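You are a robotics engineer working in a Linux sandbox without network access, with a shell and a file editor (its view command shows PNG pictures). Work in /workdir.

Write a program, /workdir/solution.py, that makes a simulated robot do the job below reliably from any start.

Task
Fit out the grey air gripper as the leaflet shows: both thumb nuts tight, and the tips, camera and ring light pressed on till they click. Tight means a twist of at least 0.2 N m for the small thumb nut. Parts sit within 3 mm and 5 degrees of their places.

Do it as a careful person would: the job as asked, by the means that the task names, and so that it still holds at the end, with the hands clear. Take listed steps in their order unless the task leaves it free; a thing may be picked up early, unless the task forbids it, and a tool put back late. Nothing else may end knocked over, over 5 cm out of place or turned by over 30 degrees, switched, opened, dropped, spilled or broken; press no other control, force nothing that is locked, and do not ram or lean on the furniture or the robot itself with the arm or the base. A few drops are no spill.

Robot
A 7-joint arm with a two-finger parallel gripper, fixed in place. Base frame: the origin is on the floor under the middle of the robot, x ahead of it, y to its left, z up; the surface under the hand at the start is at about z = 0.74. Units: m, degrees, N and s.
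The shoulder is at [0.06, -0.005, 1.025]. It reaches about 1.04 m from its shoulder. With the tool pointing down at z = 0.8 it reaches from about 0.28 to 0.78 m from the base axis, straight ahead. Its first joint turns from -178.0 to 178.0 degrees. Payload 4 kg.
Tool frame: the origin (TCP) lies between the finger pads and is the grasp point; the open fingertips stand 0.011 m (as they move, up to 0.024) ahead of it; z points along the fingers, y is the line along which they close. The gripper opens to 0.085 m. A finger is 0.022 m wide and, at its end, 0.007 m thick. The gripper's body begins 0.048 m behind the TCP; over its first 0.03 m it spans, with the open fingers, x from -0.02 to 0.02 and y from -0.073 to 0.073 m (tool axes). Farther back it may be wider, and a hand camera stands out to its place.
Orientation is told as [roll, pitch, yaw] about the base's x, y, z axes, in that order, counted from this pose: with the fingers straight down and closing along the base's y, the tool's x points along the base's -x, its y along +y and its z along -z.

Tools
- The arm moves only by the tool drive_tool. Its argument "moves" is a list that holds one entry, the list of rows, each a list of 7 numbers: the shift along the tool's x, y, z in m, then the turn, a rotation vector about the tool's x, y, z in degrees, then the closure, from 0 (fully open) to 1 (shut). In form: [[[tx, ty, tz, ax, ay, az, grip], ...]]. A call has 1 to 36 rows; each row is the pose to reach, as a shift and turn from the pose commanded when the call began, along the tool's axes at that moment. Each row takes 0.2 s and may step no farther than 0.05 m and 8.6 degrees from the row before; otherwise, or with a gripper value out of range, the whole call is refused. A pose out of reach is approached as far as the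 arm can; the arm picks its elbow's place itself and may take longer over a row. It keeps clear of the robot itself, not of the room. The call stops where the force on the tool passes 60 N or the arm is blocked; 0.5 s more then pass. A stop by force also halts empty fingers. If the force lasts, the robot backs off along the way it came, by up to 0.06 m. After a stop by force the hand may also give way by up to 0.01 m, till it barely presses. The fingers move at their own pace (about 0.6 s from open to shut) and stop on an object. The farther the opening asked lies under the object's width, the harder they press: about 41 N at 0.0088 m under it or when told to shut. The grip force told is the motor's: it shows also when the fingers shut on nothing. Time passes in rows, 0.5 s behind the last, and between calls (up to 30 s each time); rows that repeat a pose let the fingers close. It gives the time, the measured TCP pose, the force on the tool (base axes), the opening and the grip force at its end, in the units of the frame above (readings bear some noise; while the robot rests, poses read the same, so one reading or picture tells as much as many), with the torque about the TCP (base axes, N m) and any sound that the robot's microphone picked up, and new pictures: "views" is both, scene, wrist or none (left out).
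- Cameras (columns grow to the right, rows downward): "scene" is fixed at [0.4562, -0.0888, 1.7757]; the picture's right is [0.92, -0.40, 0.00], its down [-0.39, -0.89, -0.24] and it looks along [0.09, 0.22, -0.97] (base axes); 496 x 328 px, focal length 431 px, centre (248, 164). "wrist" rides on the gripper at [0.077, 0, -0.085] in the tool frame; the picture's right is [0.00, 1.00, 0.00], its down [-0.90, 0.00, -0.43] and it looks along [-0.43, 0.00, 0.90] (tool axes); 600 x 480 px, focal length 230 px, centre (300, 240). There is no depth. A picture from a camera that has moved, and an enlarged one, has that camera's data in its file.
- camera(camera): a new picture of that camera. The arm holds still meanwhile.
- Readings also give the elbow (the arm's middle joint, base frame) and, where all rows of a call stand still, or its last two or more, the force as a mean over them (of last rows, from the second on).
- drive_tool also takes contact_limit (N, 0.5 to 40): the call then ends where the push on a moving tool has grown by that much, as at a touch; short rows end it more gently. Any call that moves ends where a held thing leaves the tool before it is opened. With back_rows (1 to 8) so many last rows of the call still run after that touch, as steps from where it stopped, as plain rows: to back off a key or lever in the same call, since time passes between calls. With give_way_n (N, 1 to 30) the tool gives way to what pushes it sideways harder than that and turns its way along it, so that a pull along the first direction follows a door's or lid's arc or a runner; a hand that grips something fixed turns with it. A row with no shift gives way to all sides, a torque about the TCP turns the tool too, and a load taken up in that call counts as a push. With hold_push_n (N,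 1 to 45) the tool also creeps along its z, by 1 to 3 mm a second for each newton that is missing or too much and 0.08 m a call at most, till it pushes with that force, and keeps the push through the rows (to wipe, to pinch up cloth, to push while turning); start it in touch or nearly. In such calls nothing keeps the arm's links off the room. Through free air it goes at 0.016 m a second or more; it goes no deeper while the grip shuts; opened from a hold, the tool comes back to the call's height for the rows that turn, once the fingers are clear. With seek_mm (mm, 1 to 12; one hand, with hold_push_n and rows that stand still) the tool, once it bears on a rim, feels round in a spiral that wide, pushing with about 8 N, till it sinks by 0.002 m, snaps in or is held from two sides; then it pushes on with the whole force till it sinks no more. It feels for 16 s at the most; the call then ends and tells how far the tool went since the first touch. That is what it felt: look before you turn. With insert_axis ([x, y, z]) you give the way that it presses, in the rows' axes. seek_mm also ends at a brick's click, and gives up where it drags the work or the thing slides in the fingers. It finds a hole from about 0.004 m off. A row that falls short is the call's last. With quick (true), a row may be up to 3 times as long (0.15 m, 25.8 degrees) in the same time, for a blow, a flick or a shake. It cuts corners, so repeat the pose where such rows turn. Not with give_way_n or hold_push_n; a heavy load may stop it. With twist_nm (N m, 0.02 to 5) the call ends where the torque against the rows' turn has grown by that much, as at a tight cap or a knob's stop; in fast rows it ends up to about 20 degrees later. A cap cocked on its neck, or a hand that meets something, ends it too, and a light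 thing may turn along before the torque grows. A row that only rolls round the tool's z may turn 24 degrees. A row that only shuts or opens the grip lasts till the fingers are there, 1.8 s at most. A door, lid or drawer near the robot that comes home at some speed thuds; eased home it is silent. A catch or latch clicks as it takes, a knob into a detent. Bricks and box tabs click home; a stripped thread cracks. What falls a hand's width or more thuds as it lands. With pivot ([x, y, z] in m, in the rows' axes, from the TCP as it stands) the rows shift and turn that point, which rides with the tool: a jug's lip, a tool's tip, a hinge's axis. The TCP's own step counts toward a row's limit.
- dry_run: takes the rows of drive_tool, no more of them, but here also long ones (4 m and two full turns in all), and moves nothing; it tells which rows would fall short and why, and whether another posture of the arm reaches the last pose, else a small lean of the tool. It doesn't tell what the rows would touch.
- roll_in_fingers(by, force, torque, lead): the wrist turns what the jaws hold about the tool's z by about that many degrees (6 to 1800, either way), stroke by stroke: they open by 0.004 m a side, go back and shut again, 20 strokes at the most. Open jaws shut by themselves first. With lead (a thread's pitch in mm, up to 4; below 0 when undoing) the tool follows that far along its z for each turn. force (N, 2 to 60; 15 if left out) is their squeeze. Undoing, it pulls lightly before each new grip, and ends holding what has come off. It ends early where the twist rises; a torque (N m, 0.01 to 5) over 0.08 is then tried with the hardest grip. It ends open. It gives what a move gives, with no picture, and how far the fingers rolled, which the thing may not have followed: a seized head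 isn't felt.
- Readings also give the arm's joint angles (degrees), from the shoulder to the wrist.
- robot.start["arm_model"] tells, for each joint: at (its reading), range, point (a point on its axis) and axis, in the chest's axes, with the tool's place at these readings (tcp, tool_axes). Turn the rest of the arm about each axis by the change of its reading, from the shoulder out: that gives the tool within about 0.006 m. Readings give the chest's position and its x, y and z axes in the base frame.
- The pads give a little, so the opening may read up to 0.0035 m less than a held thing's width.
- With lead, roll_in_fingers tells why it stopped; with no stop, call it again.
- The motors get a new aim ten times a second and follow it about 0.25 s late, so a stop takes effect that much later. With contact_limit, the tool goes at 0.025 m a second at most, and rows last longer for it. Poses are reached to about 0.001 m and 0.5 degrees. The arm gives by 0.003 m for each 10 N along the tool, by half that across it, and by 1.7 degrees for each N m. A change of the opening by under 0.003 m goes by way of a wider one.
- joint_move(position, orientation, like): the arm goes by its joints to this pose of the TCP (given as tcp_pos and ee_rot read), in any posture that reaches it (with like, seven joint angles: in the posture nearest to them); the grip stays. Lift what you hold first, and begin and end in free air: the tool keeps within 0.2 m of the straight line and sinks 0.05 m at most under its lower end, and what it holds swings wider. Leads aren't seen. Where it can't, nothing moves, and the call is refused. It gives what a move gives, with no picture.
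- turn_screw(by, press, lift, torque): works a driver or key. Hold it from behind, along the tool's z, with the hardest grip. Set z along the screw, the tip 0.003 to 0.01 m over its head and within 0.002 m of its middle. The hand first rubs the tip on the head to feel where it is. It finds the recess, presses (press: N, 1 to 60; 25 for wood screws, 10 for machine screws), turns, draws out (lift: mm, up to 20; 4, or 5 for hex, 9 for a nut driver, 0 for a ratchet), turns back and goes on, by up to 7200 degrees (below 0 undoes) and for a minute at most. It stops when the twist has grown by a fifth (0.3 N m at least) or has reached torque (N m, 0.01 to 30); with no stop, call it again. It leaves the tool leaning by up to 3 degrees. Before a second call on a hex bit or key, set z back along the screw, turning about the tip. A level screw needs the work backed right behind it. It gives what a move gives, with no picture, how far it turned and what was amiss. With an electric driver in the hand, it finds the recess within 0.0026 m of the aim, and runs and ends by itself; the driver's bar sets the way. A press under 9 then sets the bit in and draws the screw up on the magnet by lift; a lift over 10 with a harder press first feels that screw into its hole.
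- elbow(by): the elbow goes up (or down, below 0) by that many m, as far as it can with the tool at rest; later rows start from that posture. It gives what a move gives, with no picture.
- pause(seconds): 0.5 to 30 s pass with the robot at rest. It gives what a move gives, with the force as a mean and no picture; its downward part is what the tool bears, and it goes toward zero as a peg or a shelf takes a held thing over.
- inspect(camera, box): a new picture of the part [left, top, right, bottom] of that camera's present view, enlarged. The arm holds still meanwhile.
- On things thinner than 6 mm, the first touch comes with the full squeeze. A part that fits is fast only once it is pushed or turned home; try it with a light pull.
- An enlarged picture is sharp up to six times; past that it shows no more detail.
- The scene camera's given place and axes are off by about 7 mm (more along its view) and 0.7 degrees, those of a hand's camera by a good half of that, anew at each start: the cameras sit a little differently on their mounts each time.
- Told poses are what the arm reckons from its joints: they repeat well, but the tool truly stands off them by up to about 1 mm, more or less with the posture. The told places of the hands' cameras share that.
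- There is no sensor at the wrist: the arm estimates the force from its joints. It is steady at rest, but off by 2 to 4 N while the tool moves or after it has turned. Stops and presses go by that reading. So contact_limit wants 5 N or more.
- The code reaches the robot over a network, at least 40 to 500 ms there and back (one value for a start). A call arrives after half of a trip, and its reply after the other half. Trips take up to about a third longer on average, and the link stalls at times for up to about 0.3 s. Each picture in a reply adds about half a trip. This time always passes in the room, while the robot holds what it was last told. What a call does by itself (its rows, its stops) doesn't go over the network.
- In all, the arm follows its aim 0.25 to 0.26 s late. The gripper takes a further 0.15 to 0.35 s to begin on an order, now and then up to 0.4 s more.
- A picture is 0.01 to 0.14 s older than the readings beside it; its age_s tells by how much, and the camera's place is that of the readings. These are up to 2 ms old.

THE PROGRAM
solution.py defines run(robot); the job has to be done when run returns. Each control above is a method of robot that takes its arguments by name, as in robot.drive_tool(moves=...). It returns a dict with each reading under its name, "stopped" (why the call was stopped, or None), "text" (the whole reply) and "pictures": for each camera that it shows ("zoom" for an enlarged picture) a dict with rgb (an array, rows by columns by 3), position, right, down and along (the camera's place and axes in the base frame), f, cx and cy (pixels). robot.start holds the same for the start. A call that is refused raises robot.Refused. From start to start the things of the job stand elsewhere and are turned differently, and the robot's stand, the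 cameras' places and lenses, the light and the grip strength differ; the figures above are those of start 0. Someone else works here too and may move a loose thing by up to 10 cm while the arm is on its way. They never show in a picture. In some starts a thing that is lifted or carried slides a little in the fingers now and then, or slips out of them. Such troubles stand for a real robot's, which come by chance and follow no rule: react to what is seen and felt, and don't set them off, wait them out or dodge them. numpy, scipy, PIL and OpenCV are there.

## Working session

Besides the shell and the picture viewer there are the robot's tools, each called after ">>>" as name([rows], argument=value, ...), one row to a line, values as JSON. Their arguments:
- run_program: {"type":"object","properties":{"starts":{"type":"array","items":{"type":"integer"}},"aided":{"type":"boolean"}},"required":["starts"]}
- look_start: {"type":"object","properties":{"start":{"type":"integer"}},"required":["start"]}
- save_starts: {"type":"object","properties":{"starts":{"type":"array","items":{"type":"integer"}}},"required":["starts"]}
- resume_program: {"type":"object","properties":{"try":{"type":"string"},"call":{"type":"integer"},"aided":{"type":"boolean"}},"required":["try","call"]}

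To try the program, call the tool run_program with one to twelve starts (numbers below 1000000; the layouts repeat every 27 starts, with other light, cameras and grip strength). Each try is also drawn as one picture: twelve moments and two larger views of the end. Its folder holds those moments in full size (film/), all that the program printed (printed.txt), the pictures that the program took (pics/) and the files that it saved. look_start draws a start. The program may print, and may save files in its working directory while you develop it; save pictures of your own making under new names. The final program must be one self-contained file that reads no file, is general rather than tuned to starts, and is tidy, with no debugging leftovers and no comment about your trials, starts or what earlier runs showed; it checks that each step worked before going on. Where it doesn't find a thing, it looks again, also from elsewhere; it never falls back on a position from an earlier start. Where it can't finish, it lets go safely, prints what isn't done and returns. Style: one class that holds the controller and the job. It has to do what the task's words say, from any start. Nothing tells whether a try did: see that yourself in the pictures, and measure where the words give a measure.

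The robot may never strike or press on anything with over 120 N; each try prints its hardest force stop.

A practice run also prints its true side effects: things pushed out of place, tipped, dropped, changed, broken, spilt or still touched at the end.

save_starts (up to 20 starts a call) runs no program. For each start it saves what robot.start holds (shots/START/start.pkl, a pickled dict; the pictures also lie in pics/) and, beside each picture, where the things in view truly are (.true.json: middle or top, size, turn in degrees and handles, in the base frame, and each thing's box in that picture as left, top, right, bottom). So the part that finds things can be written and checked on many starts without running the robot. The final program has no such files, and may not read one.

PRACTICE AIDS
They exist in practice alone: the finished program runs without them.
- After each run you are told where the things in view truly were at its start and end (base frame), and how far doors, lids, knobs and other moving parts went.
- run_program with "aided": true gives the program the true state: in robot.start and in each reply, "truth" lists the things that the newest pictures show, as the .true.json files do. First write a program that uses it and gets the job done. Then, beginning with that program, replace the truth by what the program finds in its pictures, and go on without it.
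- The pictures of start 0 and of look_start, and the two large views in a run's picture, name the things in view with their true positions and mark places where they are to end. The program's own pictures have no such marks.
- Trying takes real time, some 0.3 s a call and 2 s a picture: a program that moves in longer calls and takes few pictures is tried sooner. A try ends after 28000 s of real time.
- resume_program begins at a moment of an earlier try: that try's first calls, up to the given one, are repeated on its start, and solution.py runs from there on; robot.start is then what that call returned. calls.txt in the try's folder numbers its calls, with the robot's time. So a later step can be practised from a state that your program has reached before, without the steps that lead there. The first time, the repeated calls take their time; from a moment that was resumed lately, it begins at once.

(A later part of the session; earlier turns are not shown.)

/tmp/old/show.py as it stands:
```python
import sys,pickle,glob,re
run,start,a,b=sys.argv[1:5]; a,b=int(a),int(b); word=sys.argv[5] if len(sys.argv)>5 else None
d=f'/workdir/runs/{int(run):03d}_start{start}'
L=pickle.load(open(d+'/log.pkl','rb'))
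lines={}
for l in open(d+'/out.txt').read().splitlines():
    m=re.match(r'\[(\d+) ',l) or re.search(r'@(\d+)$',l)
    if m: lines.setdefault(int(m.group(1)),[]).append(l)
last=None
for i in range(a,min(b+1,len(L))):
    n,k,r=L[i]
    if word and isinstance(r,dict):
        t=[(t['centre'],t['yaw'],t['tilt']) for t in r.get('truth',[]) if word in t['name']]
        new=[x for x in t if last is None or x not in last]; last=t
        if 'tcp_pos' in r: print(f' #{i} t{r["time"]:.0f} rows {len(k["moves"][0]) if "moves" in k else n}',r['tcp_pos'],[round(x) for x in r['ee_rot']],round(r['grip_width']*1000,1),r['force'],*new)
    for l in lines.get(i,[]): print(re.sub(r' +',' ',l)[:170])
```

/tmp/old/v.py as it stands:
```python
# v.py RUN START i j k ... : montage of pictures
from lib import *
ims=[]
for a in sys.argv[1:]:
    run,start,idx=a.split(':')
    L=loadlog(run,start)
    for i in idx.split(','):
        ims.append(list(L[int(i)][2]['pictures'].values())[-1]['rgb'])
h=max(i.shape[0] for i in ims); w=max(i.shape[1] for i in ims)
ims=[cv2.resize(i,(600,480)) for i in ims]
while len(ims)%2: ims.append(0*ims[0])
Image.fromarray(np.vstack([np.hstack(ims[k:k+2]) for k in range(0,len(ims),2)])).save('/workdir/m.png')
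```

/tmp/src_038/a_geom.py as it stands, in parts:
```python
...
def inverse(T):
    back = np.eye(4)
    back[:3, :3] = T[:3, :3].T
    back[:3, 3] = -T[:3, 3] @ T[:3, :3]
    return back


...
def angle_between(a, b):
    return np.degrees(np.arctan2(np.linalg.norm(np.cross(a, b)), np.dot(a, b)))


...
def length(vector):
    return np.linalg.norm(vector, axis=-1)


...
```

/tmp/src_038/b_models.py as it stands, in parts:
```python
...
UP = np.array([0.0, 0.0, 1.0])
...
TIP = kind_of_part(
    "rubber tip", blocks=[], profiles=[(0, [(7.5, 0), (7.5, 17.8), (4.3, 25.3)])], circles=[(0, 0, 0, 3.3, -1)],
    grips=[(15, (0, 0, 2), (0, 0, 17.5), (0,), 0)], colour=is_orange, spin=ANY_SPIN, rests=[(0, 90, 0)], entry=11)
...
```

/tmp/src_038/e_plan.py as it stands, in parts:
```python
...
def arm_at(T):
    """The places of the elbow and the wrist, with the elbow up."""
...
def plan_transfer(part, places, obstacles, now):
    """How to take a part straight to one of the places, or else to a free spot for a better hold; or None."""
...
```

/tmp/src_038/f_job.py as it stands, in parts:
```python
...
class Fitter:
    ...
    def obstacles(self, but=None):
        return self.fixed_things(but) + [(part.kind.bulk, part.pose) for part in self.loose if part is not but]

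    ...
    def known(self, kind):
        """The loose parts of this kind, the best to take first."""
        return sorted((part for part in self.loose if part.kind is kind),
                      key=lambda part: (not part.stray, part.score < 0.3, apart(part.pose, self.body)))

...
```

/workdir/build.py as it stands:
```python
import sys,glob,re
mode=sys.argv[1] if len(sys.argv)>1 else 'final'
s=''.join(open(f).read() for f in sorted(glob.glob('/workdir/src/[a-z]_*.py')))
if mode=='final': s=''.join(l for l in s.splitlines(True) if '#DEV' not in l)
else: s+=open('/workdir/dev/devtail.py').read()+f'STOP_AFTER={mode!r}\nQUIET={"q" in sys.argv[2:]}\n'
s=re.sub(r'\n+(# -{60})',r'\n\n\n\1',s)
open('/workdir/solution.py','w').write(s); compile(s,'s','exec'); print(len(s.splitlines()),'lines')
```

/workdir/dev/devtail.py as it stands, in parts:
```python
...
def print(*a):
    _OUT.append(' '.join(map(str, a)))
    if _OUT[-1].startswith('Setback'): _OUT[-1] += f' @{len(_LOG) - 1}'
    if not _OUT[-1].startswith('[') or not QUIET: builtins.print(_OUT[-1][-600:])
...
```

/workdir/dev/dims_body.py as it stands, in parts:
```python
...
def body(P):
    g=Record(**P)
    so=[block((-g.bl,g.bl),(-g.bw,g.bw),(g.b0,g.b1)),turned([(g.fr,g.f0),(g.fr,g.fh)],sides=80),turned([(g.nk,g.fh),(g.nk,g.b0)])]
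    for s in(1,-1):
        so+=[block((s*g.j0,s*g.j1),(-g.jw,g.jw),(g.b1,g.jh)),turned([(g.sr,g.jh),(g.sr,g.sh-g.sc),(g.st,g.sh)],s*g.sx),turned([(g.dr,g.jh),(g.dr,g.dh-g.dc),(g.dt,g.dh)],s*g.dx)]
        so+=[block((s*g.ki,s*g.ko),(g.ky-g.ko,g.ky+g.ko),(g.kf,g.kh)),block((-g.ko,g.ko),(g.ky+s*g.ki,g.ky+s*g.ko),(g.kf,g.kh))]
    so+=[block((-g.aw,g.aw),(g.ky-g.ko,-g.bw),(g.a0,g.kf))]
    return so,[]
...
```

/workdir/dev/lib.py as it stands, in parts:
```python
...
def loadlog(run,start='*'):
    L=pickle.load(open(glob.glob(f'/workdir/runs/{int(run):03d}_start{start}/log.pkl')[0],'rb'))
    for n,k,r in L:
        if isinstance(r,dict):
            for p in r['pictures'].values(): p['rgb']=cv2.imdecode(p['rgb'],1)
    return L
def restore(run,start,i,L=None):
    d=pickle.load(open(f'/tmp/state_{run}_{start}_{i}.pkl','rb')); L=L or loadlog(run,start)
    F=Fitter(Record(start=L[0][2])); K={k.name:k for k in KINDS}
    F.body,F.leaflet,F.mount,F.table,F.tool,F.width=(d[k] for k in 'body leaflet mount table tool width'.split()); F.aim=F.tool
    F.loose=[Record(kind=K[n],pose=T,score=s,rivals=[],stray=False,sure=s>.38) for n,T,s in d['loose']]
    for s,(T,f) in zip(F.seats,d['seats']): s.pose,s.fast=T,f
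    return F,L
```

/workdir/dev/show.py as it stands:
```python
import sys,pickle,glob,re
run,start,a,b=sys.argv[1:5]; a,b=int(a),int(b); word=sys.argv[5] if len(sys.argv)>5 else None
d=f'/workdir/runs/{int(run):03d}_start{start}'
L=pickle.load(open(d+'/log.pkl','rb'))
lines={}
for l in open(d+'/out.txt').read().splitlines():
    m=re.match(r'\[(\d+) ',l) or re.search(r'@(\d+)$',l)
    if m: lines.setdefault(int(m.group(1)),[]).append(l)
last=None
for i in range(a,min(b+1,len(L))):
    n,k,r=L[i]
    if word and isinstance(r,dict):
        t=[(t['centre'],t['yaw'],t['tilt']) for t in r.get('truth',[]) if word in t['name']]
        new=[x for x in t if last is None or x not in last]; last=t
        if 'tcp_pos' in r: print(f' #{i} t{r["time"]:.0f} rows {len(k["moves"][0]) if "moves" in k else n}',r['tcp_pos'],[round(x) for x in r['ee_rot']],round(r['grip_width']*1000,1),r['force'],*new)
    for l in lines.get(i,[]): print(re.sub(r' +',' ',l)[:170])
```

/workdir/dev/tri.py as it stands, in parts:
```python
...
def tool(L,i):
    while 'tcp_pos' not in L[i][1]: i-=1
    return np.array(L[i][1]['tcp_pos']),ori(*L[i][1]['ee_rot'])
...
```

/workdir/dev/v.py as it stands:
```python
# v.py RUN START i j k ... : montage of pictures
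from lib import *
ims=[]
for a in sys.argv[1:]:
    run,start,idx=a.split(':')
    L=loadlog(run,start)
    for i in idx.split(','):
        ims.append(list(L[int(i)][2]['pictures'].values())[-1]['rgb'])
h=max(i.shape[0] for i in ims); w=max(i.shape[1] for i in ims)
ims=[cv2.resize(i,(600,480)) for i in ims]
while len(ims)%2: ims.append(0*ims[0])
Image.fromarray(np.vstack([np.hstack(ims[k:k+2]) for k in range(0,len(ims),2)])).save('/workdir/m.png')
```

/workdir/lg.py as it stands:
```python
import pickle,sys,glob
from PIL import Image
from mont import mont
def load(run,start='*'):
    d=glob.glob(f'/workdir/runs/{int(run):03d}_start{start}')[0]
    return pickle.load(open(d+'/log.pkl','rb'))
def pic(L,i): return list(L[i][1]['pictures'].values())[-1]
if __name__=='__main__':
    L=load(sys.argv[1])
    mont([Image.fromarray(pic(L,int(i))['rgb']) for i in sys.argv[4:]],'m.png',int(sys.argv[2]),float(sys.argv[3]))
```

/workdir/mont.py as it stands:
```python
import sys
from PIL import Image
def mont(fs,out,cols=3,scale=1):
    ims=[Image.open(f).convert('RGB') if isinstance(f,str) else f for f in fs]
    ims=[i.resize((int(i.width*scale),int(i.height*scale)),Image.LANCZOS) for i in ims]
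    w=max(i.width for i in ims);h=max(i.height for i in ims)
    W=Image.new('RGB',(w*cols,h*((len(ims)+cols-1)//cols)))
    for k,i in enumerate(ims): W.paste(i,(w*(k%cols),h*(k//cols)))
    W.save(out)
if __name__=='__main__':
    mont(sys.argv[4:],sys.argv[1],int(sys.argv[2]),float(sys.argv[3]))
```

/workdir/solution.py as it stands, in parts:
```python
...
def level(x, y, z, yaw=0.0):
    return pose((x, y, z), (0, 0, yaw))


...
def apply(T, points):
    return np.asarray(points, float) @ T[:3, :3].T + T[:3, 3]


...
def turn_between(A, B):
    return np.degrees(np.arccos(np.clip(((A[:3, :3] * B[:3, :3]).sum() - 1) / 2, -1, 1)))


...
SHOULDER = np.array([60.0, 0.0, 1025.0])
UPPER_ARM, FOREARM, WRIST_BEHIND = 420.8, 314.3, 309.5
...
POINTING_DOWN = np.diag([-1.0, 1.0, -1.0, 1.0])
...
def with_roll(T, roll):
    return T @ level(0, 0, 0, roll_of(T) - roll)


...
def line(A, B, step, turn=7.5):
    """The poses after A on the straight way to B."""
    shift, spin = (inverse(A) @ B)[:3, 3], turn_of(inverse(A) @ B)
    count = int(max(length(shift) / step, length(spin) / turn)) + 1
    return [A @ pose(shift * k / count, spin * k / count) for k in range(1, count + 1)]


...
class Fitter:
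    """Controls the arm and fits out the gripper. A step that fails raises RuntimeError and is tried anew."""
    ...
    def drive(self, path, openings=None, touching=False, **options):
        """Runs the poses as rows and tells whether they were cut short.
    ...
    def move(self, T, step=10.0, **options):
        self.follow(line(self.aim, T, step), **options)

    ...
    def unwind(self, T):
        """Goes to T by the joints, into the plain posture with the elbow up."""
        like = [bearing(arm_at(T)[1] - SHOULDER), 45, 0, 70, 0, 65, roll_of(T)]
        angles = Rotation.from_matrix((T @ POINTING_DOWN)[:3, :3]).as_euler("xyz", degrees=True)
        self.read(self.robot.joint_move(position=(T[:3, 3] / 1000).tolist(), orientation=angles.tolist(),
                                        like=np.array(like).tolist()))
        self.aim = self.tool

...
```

>>> run_program(starts=[20,21,22,23,24,25,26,87,66,67,68,69])

```text
start 20: the program ran to its end; ended at 853 s after 365 calls; force stops 0; side effects: none; picture: runs/038_start20/film.png
truly, at the start (base frame, m): gripper finger middle [0.674, -0.04, 0.773], turned 30.0 degrees; gripper finger middle [0.73, 0.158, 0.773], turned 44.0 degrees; small thumb nut middle [0.578, -0.116, 0.747], turned -116.0 degrees; rubber tip middle [0.532, 0.188, 0.753], turned 142.0 degrees; small thumb nut middle [0.382, 0.082, 0.747], turned -96.0 degrees; small camera middle [0.609, 0.159, 0.767], turned 159.0 degrees; ring light middle [0.416, -0.289, 0.746], turned 132.0 degrees
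truly, at the end (base frame, m): gripper finger middle [0.6, -0.048, 0.868], turned -90.0 degrees; gripper finger middle [0.6, 0.048, 0.868], turned 90.0 degrees; small thumb nut middle [0.6, -0.066, 0.85], turned -137.0 degrees; rubber tip middle [0.6, -0.022, 0.903], turned 141.0 degrees; small thumb nut middle [0.6, 0.066, 0.85], turned -117.0 degrees; rubber tip middle [0.6, 0.022, 0.903], turned -104.0 degrees; small camera middle [0.538, 0.0, 0.823], turned -180.0 degrees; ring light middle [0.538, 0.0, 0.842], turned 135.0 degrees; leaflet middle [0.913, -0.085, 0.873], turned -86.0 degrees
Setback: the finger slipped @28
The air gripper is fitted out.

start 21: the program ran to its end; ended at 633 s after 321 calls; force stops 0; side effects: ag nut1 on the floor; picture: runs/038_start21/film.png
truly, at the start (base frame, m): gripper finger middle [0.613, 0.427, 0.773], turned -156.0 degrees; gripper finger middle [0.616, 0.069, 0.773], turned 95.0 degrees; small thumb nut middle [0.557, 0.054, 0.747], turned -95.0 degrees; rubber tip middle [0.462, 0.338, 0.753], turned 99.0 degrees; small thumb nut middle [0.369, -0.014, 0.747], turned -139.0 degrees; rubber tip middle [0.544, 0.196, 0.753], turned 35.0 degrees; small camera middle [0.687, 0.496, 0.767], turned -144.0 degrees; ring light middle [0.7, -0.158, 0.746], turned 45.0 degrees
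truly, at the end (base frame, m): gripper finger middle [0.65, 0.102, 0.868], turned -90.0 degrees; gripper finger middle [0.65, 0.198, 0.868], turned 90.0 degrees; small thumb nut middle [0.65, 0.084, 0.85], turned -117.0 degrees; rubber tip middle [0.462, 0.338, 0.753], turned 99.0 degrees; small thumb nut middle [1.013, -0.232, 0.013], turned -17.0 degrees; rubber tip middle [0.549, 0.218, 0.747], turned -16.0 degrees; small camera middle [0.687, 0.496, 0.767], turned -144.0 degrees; ring light middle [0.7, -0.158, 0.746], turned 45.0 degrees
Setback: the thumb nut slipped @105
Setback: no thumb nut was found @140
Setback: no thumb nut was found @176
Setback: no thumb nut was found @212
Setback: no thumb nut was found @248
Setback: no thumb nut was found @284
Setback: no thumb nut was found @318
Not done: thumb nut, rubber tip, rubber tip, camera, ring light

start 22: the program ran to its end; ended at 812 s after 373 calls; force stops 0; side effects: none; picture: runs/038_start22/film.png
truly, at the start (base frame, m): gripper finger middle [0.46, -0.032, 0.773], turned -25.0 degrees; gripper finger middle [0.59, -0.161, 0.773], turned -36.0 degrees; small thumb nut middle [0.714, -0.06, 0.747], turned 137.0 degrees; rubber tip middle [0.443, 0.226, 0.753], turned 80.0 degrees; small thumb nut middle [0.663, -0.227, 0.747], turned 80.0 degrees; rubber tip middle [0.424, -0.11, 0.753], turned 43.0 degrees; small camera middle [0.626, 0.115, 0.767], turned -147.0 degrees; ring light middle [0.654, -0.448, 0.746], turned -59.0 degrees
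truly, at the end (base frame, m): gripper finger middle [0.65, -0.002, 0.868], turned 90.0 degrees; gripper finger middle [0.65, -0.098, 0.868], turned -90.0 degrees; small thumb nut middle [0.673, -0.106, 0.749], turned -25.0 degrees; rubber tip middle [0.443, 0.226, 0.753], turned 80.0 degrees; small thumb nut middle [0.65, -0.116, 0.85], turned 59.0 degrees; rubber tip middle [0.424, -0.11, 0.753], turned 43.0 degrees; small camera middle [0.626, 0.115, 0.767], turned -147.0 degrees; ring light middle [0.654, -0.448, 0.746], turned -59.0 degrees; leaflet middle [0.866, 0.016, 0.873], turned -94.0 degrees
Setback: the thumb nut slipped @63
Setback: the hand can't get at the thumb nut @134
Setback: the hand can't get at the thumb nut @180
Setback: the hand can't get at the thumb nut @234
Setback: the hand can't get at the thumb nut @277
Setback: the hand can't get at the thumb nut @308
Setback: the hand can't get at the thumb nut @339
Setback: the hand can't get at the thumb nut @370
Not done: thumb nut, rubber tip, rubber tip, camera, ring light

start 23: the program ran to its end; ended at 760 s after 287 calls; force stops 0; side effects: none; picture: runs/038_start23/film.png
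truly, at the start (base frame, m): gripper finger middle [0.477, 0.199, 0.773], turned 97.0 degrees; gripper finger middle [0.556, -0.061, 0.773], turned -49.0 degrees; small thumb nut middle [0.428, -0.091, 0.747], turned 124.0 degrees; rubber tip middle [0.478, 0.096, 0.753], turned 126.0 degrees; small thumb nut middle [0.566, -0.242, 0.747], turned 90.0 degrees; rubber tip middle [0.669, -0.261, 0.753], turned 174.0 degrees; small camera middle [0.492, -0.032, 0.767], turned 170.0 degrees; ring light middle [0.674, -0.005, 0.746], turned -20.0 degrees
truly, at the end (base frame, m): gripper finger middle [0.6, -0.047, 0.868], turned -90.0 degrees; gripper finger middle [0.6, 0.048, 0.868], turned 90.0 degrees; small thumb nut middle [0.6, -0.066, 0.85], turned 101.0 degrees; rubber tip middle [0.6, 0.022, 0.903], turned 127.0 degrees; small thumb nut middle [0.6, 0.066, 0.85], turned 97.0 degrees; rubber tip middle [0.6, -0.021, 0.903], turned 174.0 degrees; small camera middle [0.538, 0.0, 0.823], turned 90.0 degrees; ring light middle [0.538, 0.0, 0.842], turned -19.0 degrees; leaflet middle [0.86, 0.077, 0.873], turned -95.0 degrees
The air gripper is fitted out.

start 24: the program ran to its end; ended at 1206 s after 486 calls; force stops 0; side effects: none; picture: runs/038_start24/film.png
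truly, at the start (base frame, m): gripper finger middle [0.266, -0.515, 0.773], turned 127.0 degrees; gripper finger middle [0.114, -0.515, 0.773], turned -155.0 degrees; small thumb nut middle [0.382, -0.523, 0.747], turned -24.0 degrees; small thumb nut middle [0.263, -0.615, 0.747], turned 54.0 degrees; rubber tip middle [0.047, -0.573, 0.753], turned -9.0 degrees; small camera middle [0.388, -0.639, 0.767], turned -100.0 degrees; ring light middle [-0.036, -0.659, 0.746], turned 66.0 degrees
truly, at the end (base frame, m): gripper finger middle [0.198, -0.65, 0.868], turned 0.0 degrees; gripper finger middle [0.102, -0.65, 0.868], turned 180.0 degrees; small thumb nut middle [0.084, -0.65, 0.85], turned -15.0 degrees; rubber tip middle [0.22, -0.681, 0.753], turned -83.0 degrees; small thumb nut middle [0.216, -0.65, 0.85], turned 35.0 degrees; rubber tip middle [0.128, -0.65, 0.903], turned -9.0 degrees; small camera middle [0.388, -0.639, 0.767], turned -100.0 degrees; ring light middle [-0.036, -0.659, 0.746], turned 66.0 degrees
Setback: the hand can't get at the rubber tip @159
Setback: the hand can't get at the rubber tip @212
Setback: the hand can't get at the rubber tip @267
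Setback: the hand can't get at the rubber tip @322
Setback: the hand can't get at the rubber tip @378
Setback: the hand can't get at the rubber tip @430
Setback: the hand can't get at the rubber tip @483
Not done: rubber tip, camera, ring light

start 25: the program ran to its end; ended at 620 s after 288 calls; force stops 0; side effects: none; picture: runs/038_start25/film.png
truly, at the start (base frame, m): gripper finger middle [0.677, 0.346, 0.773], turned -55.0 degrees; gripper finger middle [0.48, -0.287, 0.773], turned -139.0 degrees; small thumb nut middle [0.521, -0.035, 0.747], turned 72.0 degrees; rubber tip middle [0.657, 0.191, 0.753], turned -85.0 degrees; small thumb nut middle [0.632, -0.269, 0.747], turned -100.0 degrees; rubber tip middle [0.717, -0.388, 0.753], turned 100.0 degrees; small camera middle [0.59, 0.065, 0.767], turned 5.0 degrees; ring light middle [0.779, -0.336, 0.746], turned -126.0 degrees
truly, at the end (base frame, m): gripper finger middle [0.65, -0.002, 0.868], turned 90.0 degrees; gripper finger middle [0.65, -0.098, 0.868], turned -90.0 degrees; small thumb nut middle [0.65, 0.016, 0.85], turned 84.0 degrees; rubber tip middle [0.65, -0.028, 0.903], turned -90.0 degrees; small thumb nut middle [0.65, -0.116, 0.85], turned -91.0 degrees; rubber tip middle [0.649, -0.072, 0.903], turned 147.0 degrees; small camera middle [0.588, -0.05, 0.823], turned 0.0 degrees; ring light middle [0.588, -0.05, 0.842], turned -127.0 degrees
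The air gripper is fitted out.

start 26: the program ran to its end; ended at 714 s after 349 calls; force stops 0; side effects: none; picture: runs/038_start26/film.png
truly, at the start (base frame, m): gripper finger middle [0.424, 0.234, 0.773], turned -102.0 degrees; gripper finger middle [0.64, -0.139, 0.773], turned 32.0 degrees; small thumb nut middle [0.667, -0.058, 0.747], turned 21.0 degrees; rubber tip middle [0.454, -0.077, 0.753], turned 15.0 degrees; small thumb nut middle [0.715, 0.03, 0.747], turned 134.0 degrees; rubber tip middle [0.633, -0.213, 0.753], turned 11.0 degrees; small camera middle [0.635, 0.117, 0.767], turned 35.0 degrees; ring light middle [0.509, -0.046, 0.746], turned -54.0 degrees
truly, at the end (base frame, m): gripper finger middle [0.6, -0.048, 0.868], turned -90.0 degrees; gripper finger middle [0.6, 0.048, 0.868], turned 90.0 degrees; small thumb nut middle [0.6, 0.066, 0.85], turned 2.0 degrees; rubber tip middle [0.6, -0.022, 0.903], turned 29.0 degrees; small thumb nut middle [0.6, -0.066, 0.85], turned 140.0 degrees; rubber tip middle [0.6, 0.022, 0.904], turned 14.0 degrees; small camera middle [0.538, 0.0, 0.823], turned 0.0 degrees; ring light middle [0.538, 0.0, 0.842], turned -68.0 degrees; leaflet middle [0.859, 0.079, 0.873], turned -92.0 degrees
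Setback: the camera does not go onto its seat @296
The air gripper is fitted out.

start 87: the program ran to its end; ended at 923 s after 408 calls; force stops 0; side effects: none; picture: runs/038_start87/film.png
truly, at the start (base frame, m): gripper finger middle [0.48, 0.201, 0.773], turned 118.0 degrees; gripper finger middle [0.731, -0.151, 0.773], turned -71.0 degrees; small thumb nut middle [0.675, 0.4, 0.747], turned -97.0 degrees; rubber tip middle [0.737, 0.31, 0.753], turned 93.0 degrees; small thumb nut middle [0.549, -0.053, 0.747], turned 165.0 degrees; rubber tip middle [0.553, 0.052, 0.753], turned -179.0 degrees; small camera middle [0.652, 0.153, 0.767], turned -131.0 degrees; ring light middle [0.578, -0.246, 0.746], turned 20.0 degrees
truly, at the end (base frame, m): gripper finger middle [0.6, 0.149, 0.868], turned 90.0 degrees; gripper finger middle [0.6, 0.053, 0.868], turned -90.0 degrees; small thumb nut middle [0.6, 0.166, 0.85], turned -177.0 degrees; rubber tip middle [0.6, 0.123, 0.903], turned 90.0 degrees; small thumb nut middle [0.6, 0.034, 0.85], turned 144.0 degrees; rubber tip middle [0.6, 0.079, 0.903], turned -96.0 degrees; small camera middle [0.538, 0.1, 0.823], turned -90.0 degrees; ring light middle [0.538, 0.1, 0.842], turned 15.0 degrees; leaflet middle [0.92, 0.046, 0.873], turned -85.0 degrees
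Setback: the rubber tip slipped @235
Setback: the camera slipped @358
The air gripper is fitted out.

start 66: the program ran to its end; ended at 609 s after 239 calls; force stops 0; side effects: none; picture: runs/038_start66/film.png
truly, at the start (base frame, m): gripper finger middle [0.506, 0.064, 0.773], turned 77.0 degrees; gripper finger middle [0.671, -0.272, 0.773], turned -50.0 degrees; small thumb nut middle [0.64, 0.115, 0.747], turned 160.0 degrees; rubber tip middle [0.551, 0.142, 0.753], turned 66.0 degrees; small thumb nut middle [0.745, 0.074, 0.747], turned -47.0 degrees; rubber tip middle [0.742, -0.307, 0.753], turned -69.0 degrees; small camera middle [0.51, 0.246, 0.767], turned 23.0 degrees; ring light middle [0.656, -0.157, 0.746], turned -154.0 degrees
truly, at the end (base frame, m): gripper finger middle [0.7, 0.048, 0.868], turned 91.0 degrees; gripper finger middle [0.7, -0.047, 0.868], turned -90.0 degrees; small thumb nut middle [0.7, 0.066, 0.85], turned 72.0 degrees; rubber tip middle [0.7, 0.022, 0.903], turned 153.0 degrees; small thumb nut middle [0.7, -0.066, 0.85], turned -44.0 degrees; rubber tip middle [0.7, -0.021, 0.904], turned -69.0 degrees; small camera middle [0.638, 0.0, 0.823], turned 90.0 degrees; ring light middle [0.638, 0.0, 0.842], turned -156.0 degrees; leaflet middle [0.956, -0.088, 0.873], turned -87.0 degrees
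The air gripper is fitted out.

start 67: the program ran to its end; ended at 688 s after 253 calls; force stops 0; side effects: none; picture: runs/038_start67/film.png
truly, at the start (base frame, m): gripper finger middle [0.748, 0.217, 0.773], turned -25.0 degrees; gripper finger middle [0.448, 0.08, 0.773], turned 112.0 degrees; small thumb nut middle [0.62, 0.338, 0.747], turned -132.0 degrees; rubber tip middle [0.658, -0.08, 0.753], turned 124.0 degrees; small thumb nut middle [0.664, -0.3, 0.747], turned 104.0 degrees; rubber tip middle [0.583, -0.142, 0.753], turned -65.0 degrees; small camera middle [0.59, 0.141, 0.767], turned -64.0 degrees; ring light middle [0.72, -0.117, 0.746], turned 152.0 degrees
truly, at the end (base frame, m): gripper finger middle [0.65, 0.003, 0.868], turned -90.0 degrees; gripper finger middle [0.65, 0.099, 0.868], turned 90.0 degrees; small thumb nut middle [0.65, 0.116, 0.85], turned -154.0 degrees; rubber tip middle [0.65, 0.028, 0.903], turned 142.0 degrees; small thumb nut middle [0.65, -0.016, 0.85], turned 115.0 degrees; rubber tip middle [0.65, 0.073, 0.903], turned -64.0 degrees; small camera middle [0.588, 0.05, 0.823], turned 180.0 degrees; ring light middle [0.588, 0.05, 0.842], turned 151.0 degrees; leaflet middle [0.93, -0.081, 0.873], turned -103.0 degrees
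Setback: the camera slipped @188
The air gripper is fitted out.

start 68: the program ran to its end; ended at 668 s after 302 calls; force stops 0; side effects: none; picture: runs/038_start68/film.png
truly, at the start (base frame, m): gripper finger middle [0.464, 0.252, 0.773], turned 123.0 degrees; gripper finger middle [0.545, 0.188, 0.773], turned 159.0 degrees; small thumb nut middle [0.538, 0.128, 0.747], turned -18.0 degrees; rubber tip middle [0.523, 0.249, 0.753], turned 114.0 degrees; small thumb nut middle [0.696, 0.034, 0.747], turned -28.0 degrees; rubber tip middle [0.62, 0.035, 0.753], turned -95.0 degrees; small camera middle [0.636, 0.402, 0.767], turned -75.0 degrees; ring light middle [0.448, -0.109, 0.746], turned 161.0 degrees
truly, at the end (base frame, m): gripper finger middle [0.65, 0.199, 0.868], turned 91.0 degrees; gripper finger middle [0.65, 0.102, 0.868], turned -90.0 degrees; small thumb nut middle [0.65, 0.084, 0.85], turned -36.0 degrees; rubber tip middle [0.65, 0.128, 0.903], turned 113.0 degrees; small thumb nut middle [0.65, 0.216, 0.85], turned -46.0 degrees; rubber tip middle [0.65, 0.173, 0.903], turned -82.0 degrees; small camera middle [0.588, 0.15, 0.823], turned 180.0 degrees; ring light middle [0.588, 0.15, 0.842], turned 159.0 degrees; leaflet middle [0.931, 0.11, 0.873], turned -90.0 degrees
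Setback: the finger slipped @48
The air gripper is fitted out.

start 69: the program ran to its end; ended at 827 s after 321 calls; force stops 0; side effects: none; picture: runs/038_start69/film.png
truly, at the start (base frame, m): gripper finger middle [0.68, -0.23, 0.773], turned 111.0 degrees; gripper finger middle [0.42, -0.325, 0.773], turned 138.0 degrees; small thumb nut middle [0.736, 0.215, 0.747], turned -166.0 degrees; rubber tip middle [0.446, 0.035, 0.753], turned -129.0 degrees; small thumb nut middle [0.505, -0.057, 0.747], turned 125.0 degrees; rubber tip middle [0.717, -0.156, 0.753], turned 146.0 degrees; small camera middle [0.779, 0.137, 0.767], turned -154.0 degrees; ring light middle [0.515, -0.24, 0.746], turned -8.0 degrees
truly, at the end (base frame, m): gripper finger middle [0.6, -0.052, 0.868], turned 90.0 degrees; gripper finger middle [0.6, -0.148, 0.868], turned -90.0 degrees; small thumb nut middle [0.6, -0.166, 0.85], turned 165.0 degrees; rubber tip middle [0.6, -0.078, 0.903], turned -128.0 degrees; small thumb nut middle [0.6, -0.034, 0.85], turned 98.0 degrees; rubber tip middle [0.6, -0.121, 0.903], turned 145.0 degrees; small camera middle [0.538, -0.1, 0.823], turned -90.0 degrees; ring light middle [0.538, -0.1, 0.842], turned -9.0 degrees; leaflet middle [0.908, -0.169, 0.873], turned -84.0 degrees
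Setback: the camera slipped @220
Setback: the hand can't get at the camera @226
The air gripper is fitted out.
```

```bash
cd /workdir/dev && export OMP_NUM_THREADS=1 OPENBLAS_NUM_THREADS=1 && head -20 ../runs/038_start24/out.txt | cut -c1-150; python show.py 38 24 150 215 | head -30; python - <<'E'
from lib import *
L=loadlog(38,24)
print([i for i,(n,k,r) in enumerate(L) if n in('camera','inspect') and (i<25 or 158<i<213)])
print(L[0][2]['arm_model'], L[0][2]['text'])
E
```

```text
[3 5s] body [ 147.29 -651.52] -179.85 0.66
[3 5s] leaflet [ 258.55 -884.38] 169.55 0.84
[17 26s] calib [ 149.75 -650.14] -179.73 [-2.38  1.48 10.64] [-0.34 -0.1  -0.28] [0.74 0.79 0.82 0.76]
[17 26s] leaflet [ 252.7  -879.63] 168.42 0.73
[17 26s]   ring light [ -35.98 -660.44  740.  ] [0.   0.   5.87] (0.92, 0.98)
[17 26s]   thumb nut [ 262.41 -614.46  740.  ] [ 0.   0.  -0.6] (0.93, 0.93)
[17 26s]   rubber tip [  46.88 -573.74  740.  ] [ 0.    0.   -0.71] (0.91, 0.97)
[17 26s]   thumb nut [ 380.71 -522.28  740.  ] [0.   0.   1.28] (0.92, 0.96)
[17 26s]   camera [ 387.21 -637.84  740.  ] [ 0.    0.   79.93] (0.9, 0.83)
[17 26s]   finger [ 264.5  -514.59  740.  ] [  0.    0.  126.8] (0.74, 0.96)
[17 26s]   finger [ 113.02 -515.39  740.  ] [  -0.     -0.   -154.82] (0.82, 0.94)
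[17 26s]   rubber tip [ 219.15 -680.12  740.  ] [0.   0.   0.11] (0.64, 1.0)
[17 26s] pick finger [ 113.02 -515.39  740.  ] cost 0.29 w 16 lean 0.00 roll 106.55 room 6.00 [0. 0. 3.] [0. 0. 3.] direct
[22 41s]   part [ 114.11 -514.84  740.  ] [  -0.     -0.   -155.16] 1.00 (0.74, 0.96)
[25 50s]   grip 16.10 [-0.   -0.28 -0.21] [-0.7, -0.3, -0.2]
[29 56s]   held [ 0.15 -0.07  0.23] [-0.    0.03  0.  ] 0.97
[29 56s]   seat [ 0.02  0.25 -0.16] -0.05 0.79
[31 60s]   lower [-0.39 -0.2  20.64] [1.1, 0.7, 1.1] True 0
[34 64s]   held [-0.35  0.02  0.02] [-0.   -0.11  0.  ] 0.97
[34 64s]   seat [ 0.28  0.15 -0.16] 0.00 0.81
[150 496s] held [-0.16 -0.07 -0.01] [ 0. -0.26 -0. ] 0.80
[150 496s] seat [-0.53 -0.6 0. ] -0.45 0.96
[152 500s] lower [ 0.04 -0.33 6.97] [0.1, 1.5, 2.3] True 0
[153 502s] bear [ 0.1 0.2 -1.2] [-0.8 5.5 7.8] 14.90 0
[154 503s] bear [ 0.1 -0.1 -2.5] [-1.9 6. 11.1] 14.90 0
[155 504s] bear [ 0. 0.1 -7.1] [-1.1 4.2 9.6] 14.90 1
[159 509s] seated [-0.1 -0.15 0. ] 0.00 0.82
Setback: the hand can't get at the rubber tip @159
[189 567s] stray [-69.14 31.14 9.06] [-68.67 28.99 3.82] 145.73 0.54
Setback: the hand can't get at the rubber tip @212
[2, 3, 6, 7, 9, 10, 13, 14, 16, 17, 21, 22, 159, 165, 167, 169, 171, 174, 175, 177, 178, 181, 182, 184, 185, 188, 189, 191, 193, 196, 198, 200, 202, 204, 206, 208, 210, 212]
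{'at': [-109.28, 18.85, 0.42, 83.6, -0.14, 77.55, -70.37], 'range': [[-175.0, 175.0], [-126.0, 126.0], [-175.0, 175.0], [2.0, 145.0], [-175.0, 175.0], [-117.0, 117.0], [-175.0, 175.0]], 'point': [[0.06, 0.0, -0.1284], [0.0549, 0.0018, 0.0], [0.0265, -0.0603, 0.1991], [0.01, -0.1266, 0.3982], [-0.0526, -0.3203, 0.3532], [-0.0873, -0.4178, 0.3304], [-0.0871, -0.4179, 0.163]], 'axis': [[0.0, 0.0, 1.0], [0.9439, -0.3302, 0.0], [0.1067, 0.305, -0.9464], [0.9416, -0.3367, -0.0023], [0.3292, 0.9193, 0.2155], [0.9414, -0.3372, 0.0], [0.0, 0.0001, 1.0]], 'slides': [False, False, False, False, False, False, False], 'tcp': [-0.0871, -0.4179, 0.0209], 'tool_axes': [[-1.0, 0.0012, 0.0], [0.0012, 1.0, -0.0001], [0.0, -0.0001, -1.0]]} time: 0.0
tcp_pos: [-0.0869, -0.4178, 1.0456]
ee_rot: [0.0, 0.0, -0.1]
force: [0.0, 0.0, 0.0]
ft_torque: [0.0, 0.0, 0.0]
grip_width: 0.0853
gripper_force: 0.0
joint angles: [-109.3, 18.8, 0.4, 83.6, -0.1, 77.6, -70.4]
elbow: [0.01, -0.127, 1.423]
chest position: [0.0, 0.0001, 1.0249]
chest axes: [[1.0, 0.0, 0.0], [0.0, 1.0, 0.0], [0.0, 0.0, 1.0]]
```

View /workdir/runs/038_start24/film.png

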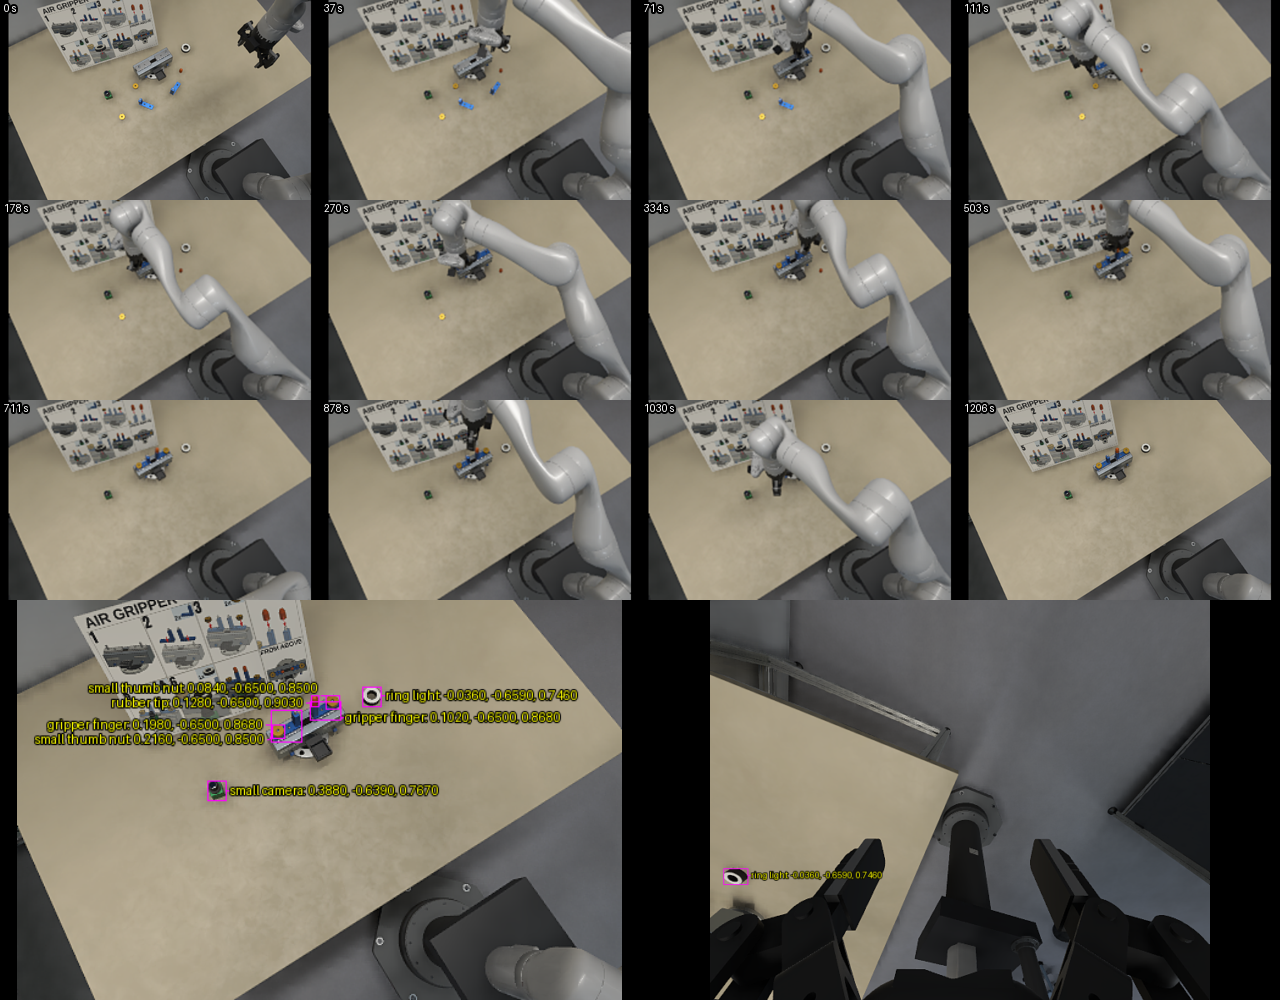

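```bash
cd /workdir && python build.py full && cat >> solution.py <<'E'

def run(robot):
    F = Fitter(robot)
    for yaw, roll in ((-50, 0), (-50, 90)):
        def at(span, z):
            r = np.sqrt(span ** 2 - (z + WRIST_BEHIND - SHOULDER[2]) ** 2)
            return with_roll(level(*apply(level(*SHOULDER[:2], 0, yaw), (r, 0, z))) @ POINTING_DOWN, roll)
        F.unwind(at(700, 1000))
        F.move(at(700, 860), 20)
        for span in (700, 718, 724, 728, 731, 733, 735):
            for z in (860, 800, 860):
                T = at(span, z); t = F.reply["time"]
                F.drive(line(F.aim, T, 8) + [T], contact_limit=10)
                print(span, z, (F.tool - T)[:3, 3], round(turn_between(F.tool, T), 1), F.reply["force"], F.reply["joint angles"][2:4], round(F.reply["time"] - t, 1), F.reply["stopped"], [l for l in F.reply["text"].splitlines() if "reach" in l])
        F.move(at(700, 1000), 20)
E
```

```text
1829 lines
```

>>> run_program(starts=[24], aided=true)

```text
start 24: the program ran to its end; ended at 135 s after 48 calls; force stops 0; side effects: none; picture: runs/039_start24/film.png
truly, at the start (base frame, m): gripper finger middle [0.266, -0.515, 0.773], turned 127.0 degrees; gripper finger middle [0.114, -0.515, 0.773], turned -155.0 degrees; small thumb nut middle [0.382, -0.523, 0.747], turned -24.0 degrees; small thumb nut middle [0.263, -0.615, 0.747], turned 54.0 degrees; rubber tip middle [0.047, -0.573, 0.753], turned -9.0 degrees; small camera middle [0.388, -0.639, 0.767], turned -100.0 degrees; ring light middle [-0.036, -0.659, 0.746], turned 66.0 degrees
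truly, at the end (base frame, m): gripper finger middle [0.266, -0.515, 0.773], turned 127.0 degrees; gripper finger middle [0.114, -0.515, 0.773], turned -155.0 degrees; small thumb nut middle [0.382, -0.523, 0.747], turned -24.0 degrees; rubber tip middle [0.22, -0.681, 0.753], turned -83.0 degrees; small thumb nut middle [0.263, -0.615, 0.747], turned 54.0 degrees; rubber tip middle [0.047, -0.573, 0.753], turned -9.0 degrees; small camera middle [0.388, -0.639, 0.767], turned -100.0 degrees; ring light middle [-0.036, -0.659, 0.746], turned 66.0 degrees
24 860 [-0.21 -0.34  0.2 ] 0.2 [0.1, 0.8, -1.6] [10.8, 21.2] 3.3 None []
728 860 [ 0.16 -0.22 -0.4 ] 0.3 [-0.2, 0.8, 0.4] [10.9, 14.4] 1.2 None []
728 800 [0.01 0.71 0.3 ] 0.3 [2.1, -0.3, 0.9] [10.8, 15.0] 3.4 None []
728 860 [-0.54  0.08  0.3 ] 0.2 [-1.1, 0.3, -0.6] [10.6, 17.6] 3.3 None []
731 860 [ 0.09 -0.47 -0.8 ] 0.2 [-0.4, -1.6, 0.4] [10.6, 13.2] 1.3 None []
731 800 [0.17 0.72 0.1 ] 0.1 [-1.3, 2.6, 0.2] [10.5, 13.9] 3.3 None []
731 860 [ 0.19 -0.87  0.2 ] 0.6 [1.1, -0.5, -0.7] [10.7, 10.3] 3.4 None []
733 860 [-0.32  0.09  0.8 ] 0.3 [0.5, -1.4, 0.0] [10.4, 11.3] 1.2 None []
733 800 [-0.12  0.17 -1.4 ] 0.1 [0.4, 0.2, 0.5] [10.3, 9.9] 3.5 None []
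733 860 [0.48 0.19 0.6 ] 0.3 [-0.4, 0.7, -1.0] [10.6, 4.3] 3.5 None []
735 860 [ 0.37 -0.35 -0.3 ] 0.2 [0.4, -0.2, 0.7] [11.5, 4.9] 1.2 None []
735 800 [-0.52  0.61  0.4 ] 0.2 [-0.5, -0.6, -0.5] [13.1, 1.2] 3.4 None []
735 860 [ 0.17 -0.45 -0.1 ] 0.4 [-0.6, 0.7, 0.7] [12.6, 2.4] 3.6 None []
700 860 [ 0.34 -0.22 -0.3 ] 0.1 [0.7, 0.6, 0.2] [11.4, 35.9] 1.2 None []
700 800 [-0.26 -0.09  0.8 ] 0.4 [-2.5, 0.8, 0.6] [11.0, 35.9] 3.4 None []
700 860 [-0.06 -0.12  0.  ] 0.1 [1.9, 0.4, -1.7] [12.9, 36.6] 3.4 None []
718 860 [-0.38 -0.23  0.2 ] 0.1 [0.3, 0.7, 0.5] [12.8, 25.8] 1.7 None []
718 800 [ 0.29  0.8  -0.7 ] 0.1 [-0.8, 0.4, 1.0] [12.4, 26.2] 3.4 None []
718 860 [ 0.12 -0.63  0.3 ] 0.1 [0.7, 0.0, 0.0] [12.2, 25.3] 3.5 None []
724 860 [-0.31  0.16 -0.8 ] 0.6 [-0.9, -2.0, -0.4] [12.3, 19.2] 1.2 None []
724 800 [0.5  0.13 0.8 ] 0.1 [-0.1, 1.3, 0.5] [11.8, 20.5] 3.4 None []
724 860 [-0.21 -0.04 -0.1 ] 0.1 [-0.3, -0.6, -1.5] [11.6, 20.9] 3.4 None []
728 860 [-0.34  0.08  0.4 ] 0.1 [0.3, 0.3, 0.7] [11.6, 17.1] 1.1 None []
728 800 [ 0.51  0.11 -0.6 ] 0.1 [0.1, 0.3, 0.6] [11.3, 16.5] 3.5 None []
728 860 [-0.14 -0.22  0.4 ] 0.1 [0.4, -1.0, 0.3] [11.1, 16.9] 3.4 None []
731 860 [-0.01 -0.47 -0.1 ] 0.6 [-0.6, 1.4, -0.9] [10.9, 11.4] 1.2 None []
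731 800 [-0.33  0.02  0.  ] 0.3 [0.6, -1.0, -0.2] [10.9, 12.0] 3.3 None []
731 860 [-0.41  0.53  0.3 ] 0.3 [0.3, 0.4, -0.2] [10.7, 12.8] 3.4 None []
733 860 [ 0.48 -0.31 -0.7 ] 0.5 [0.0, 1.0, -0.3] [10.5, 5.6] 1.2 None []
733 800 [0.08 0.27 0.4 ] 0.3 [0.2, -0.6, 1.3] [10.4, 11.4] 3.4 None []
733 860 [ 0.18 -0.21  0.4 ] 0.3 [-0.5, -1.0, -0.4] [10.2, 10.8] 3.4 None []
735 860 [-0.33 -0.35 -0.2 ] 0.4 [1.0, 0.4, 0.3] [10.6, 1.7] 1.2 None []
735 800 [-0.02  1.21 -0.3 ] 0.4 [-0.7, -0.2, -1.1] [10.6, 1.1] 3.6 None []
735 860 [-0.03 -0.15 -0.1 ] 0.2 [0.4, -0.2, 0.6] [10.3, 1.1] 3.4 None []
```

```bash
cd /workdir/dev && export OMP_NUM_THREADS=1 OPENBLAS_NUM_THREADS=1 && (python state.py /tmp/src_038 38 24 159 & (python state.py /tmp/src_038 38 22 134;  python state.py /tmp/src_038 38 69 226 ) ; wait) 2>&1 | tail -3; cat > t.py <<'E'
from lib import *
import lib
lib.WRIST_REACH=731.
F,L=restore(38,24,159)
part=F.known(TIP)[0]; obs=F.obstacles(part)
for y in eval(sys.argv[1]):
  out=''
  for x in (50,60,70,80,90):
    part.pose=F.body@level(-x,y,0)
    t=time.time(); plan=plan_transfer(part,[],obs,F.tool)
    print(x,y,round(time.time()-t),plan and (round(plan.cost,1),round(plan.room,1),round(angle_between(plan.tool[:3,2],-UP)),(inverse(F.body)@plan.tool)[:3,2],round(length(arm_at(plan.tool)[1]-SHOULDER)), round(plan.hold.cost,1)),flush=True)
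E
(timeout 400 python t.py '(31,43)' > /tmp/a.txt & timeout 400 python t.py '(37,50)' > /tmp/b.txt; wait); cat /tmp/a.txt /tmp/b.txt | sed 's/np.float64//g'
```

```text
Setback: the thumb nut slipped
Setback: the camera slipped
50 31 20 None
60 31 19 None
70 31 17 None
80 31 16 None
90 31 16 ((9.6), (4.6), 26, array([ 0.42,  0.09, -0.9 ]), 727, (2.9))
50 43 18 None
60 43 17 None
70 43 17 None
80 43 20 ((25.7), (2.4), 7, array([ 0.12,  0.03, -0.99]), 725, (4.2))
90 43 16 ((10.2), (4.1), 26, array([ 0.42,  0.11, -0.9 ]), 731, (3.0))
50 37 20 None
60 37 19 None
70 37 16 None
80 37 16 None
90 37 17 ((9.5), (5.6), 26, array([ 0.42,  0.1 , -0.9 ]), 730, (3.3))
50 50 18 None
60 50 17 None
70 50 17 ((44.4), (2.2), 8, array([ 0.14,  0.03, -0.99]), 729, (3.1))
80 50 18 ((12.0), (3.3), 9, array([ 0.15,  0.05, -0.99]), 728, (2.5))
90 50 14 ((7.0), (4.9), 6, array([ 0.1 ,  0.04, -0.99]), 728, (1.5))
```

```bash
cd /workdir/dev && export OMP_NUM_THREADS=1 OPENBLAS_NUM_THREADS=1 && sed -i 's/obs=F.obstacles(part)/obs=F.obstacles(part)[:2]/' t.py && (timeout 400 python t.py '(31,43)' > /tmp/a.txt & timeout 400 python t.py '(37,50)' > /tmp/b.txt; wait); cat /tmp/a.txt /tmp/b.txt | sed 's/np.float64//g'; python v.py 38:24:175,178,182,185
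```

```text
50 31 14 None
60 31 14 None
70 31 13 None
80 31 13 ((47.9), (2.1), 8, array([ 0.14, -0.  , -0.99]), 725, (4.4))
90 31 13 ((9.0), (4.7), 24, array([ 0.4 ,  0.07, -0.91]), 730, (2.5))
50 43 14 ((6.9), (5.4), 7, array([-0.11, -0.04, -0.99]), 722, (1.8))
60 43 22 ((13.9), (3.5), 8, array([-0.13, -0.05, -0.99]), 729, (3.3))
70 43 18 ((42.7), (3.6), 0, array([-0., -0., -1.]), 720, (4.5))
80 43 14 ((13.6), (3.1), 8, array([ 0.13,  0.03, -0.99]), 726, (2.9))
90 43 12 ((7.9), (4.0), 4, array([ 0.06,  0.02, -1.  ]), 724, (1.7))
50 37 22 ((75.7), (2.1), 8, array([-0.12, -0.07, -0.99]), 728, (2.9))
60 37 17 ((56.1), (1.4), 7, array([-0.11, -0.06, -0.99]), 725, (2.8))
70 37 15 ((55.7), (1.4), 6, array([-0.1 , -0.05, -0.99]), 725, (3.3))
80 37 14 ((52.1), (1.6), 1, array([-0.  , -0.02, -1.  ]), 723, (3.8))
90 37 12 ((9.2), (5.7), 25, array([ 0.42,  0.1 , -0.9 ]), 730, (3.2))
50 50 4 ((6.7), (3.7), 0, array([ 0.,  0., -1.]), 723, (1.6))
60 50 12 ((6.1), 6.0, 6, array([-0.1 , -0.03, -0.99]), 727, (1.7))
70 50 13 ((9.3), (3.7), 6, array([-0.1 , -0.03, -0.99]), 731, (2.3))
80 50 11 ((6.0), (6.0), 6, array([ 0.1 ,  0.03, -0.99]), 729, (1.7))
90 50 4 ((8.4), (3.3), 0, array([ 0.,  0., -1.]), 730, (1.6))
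```

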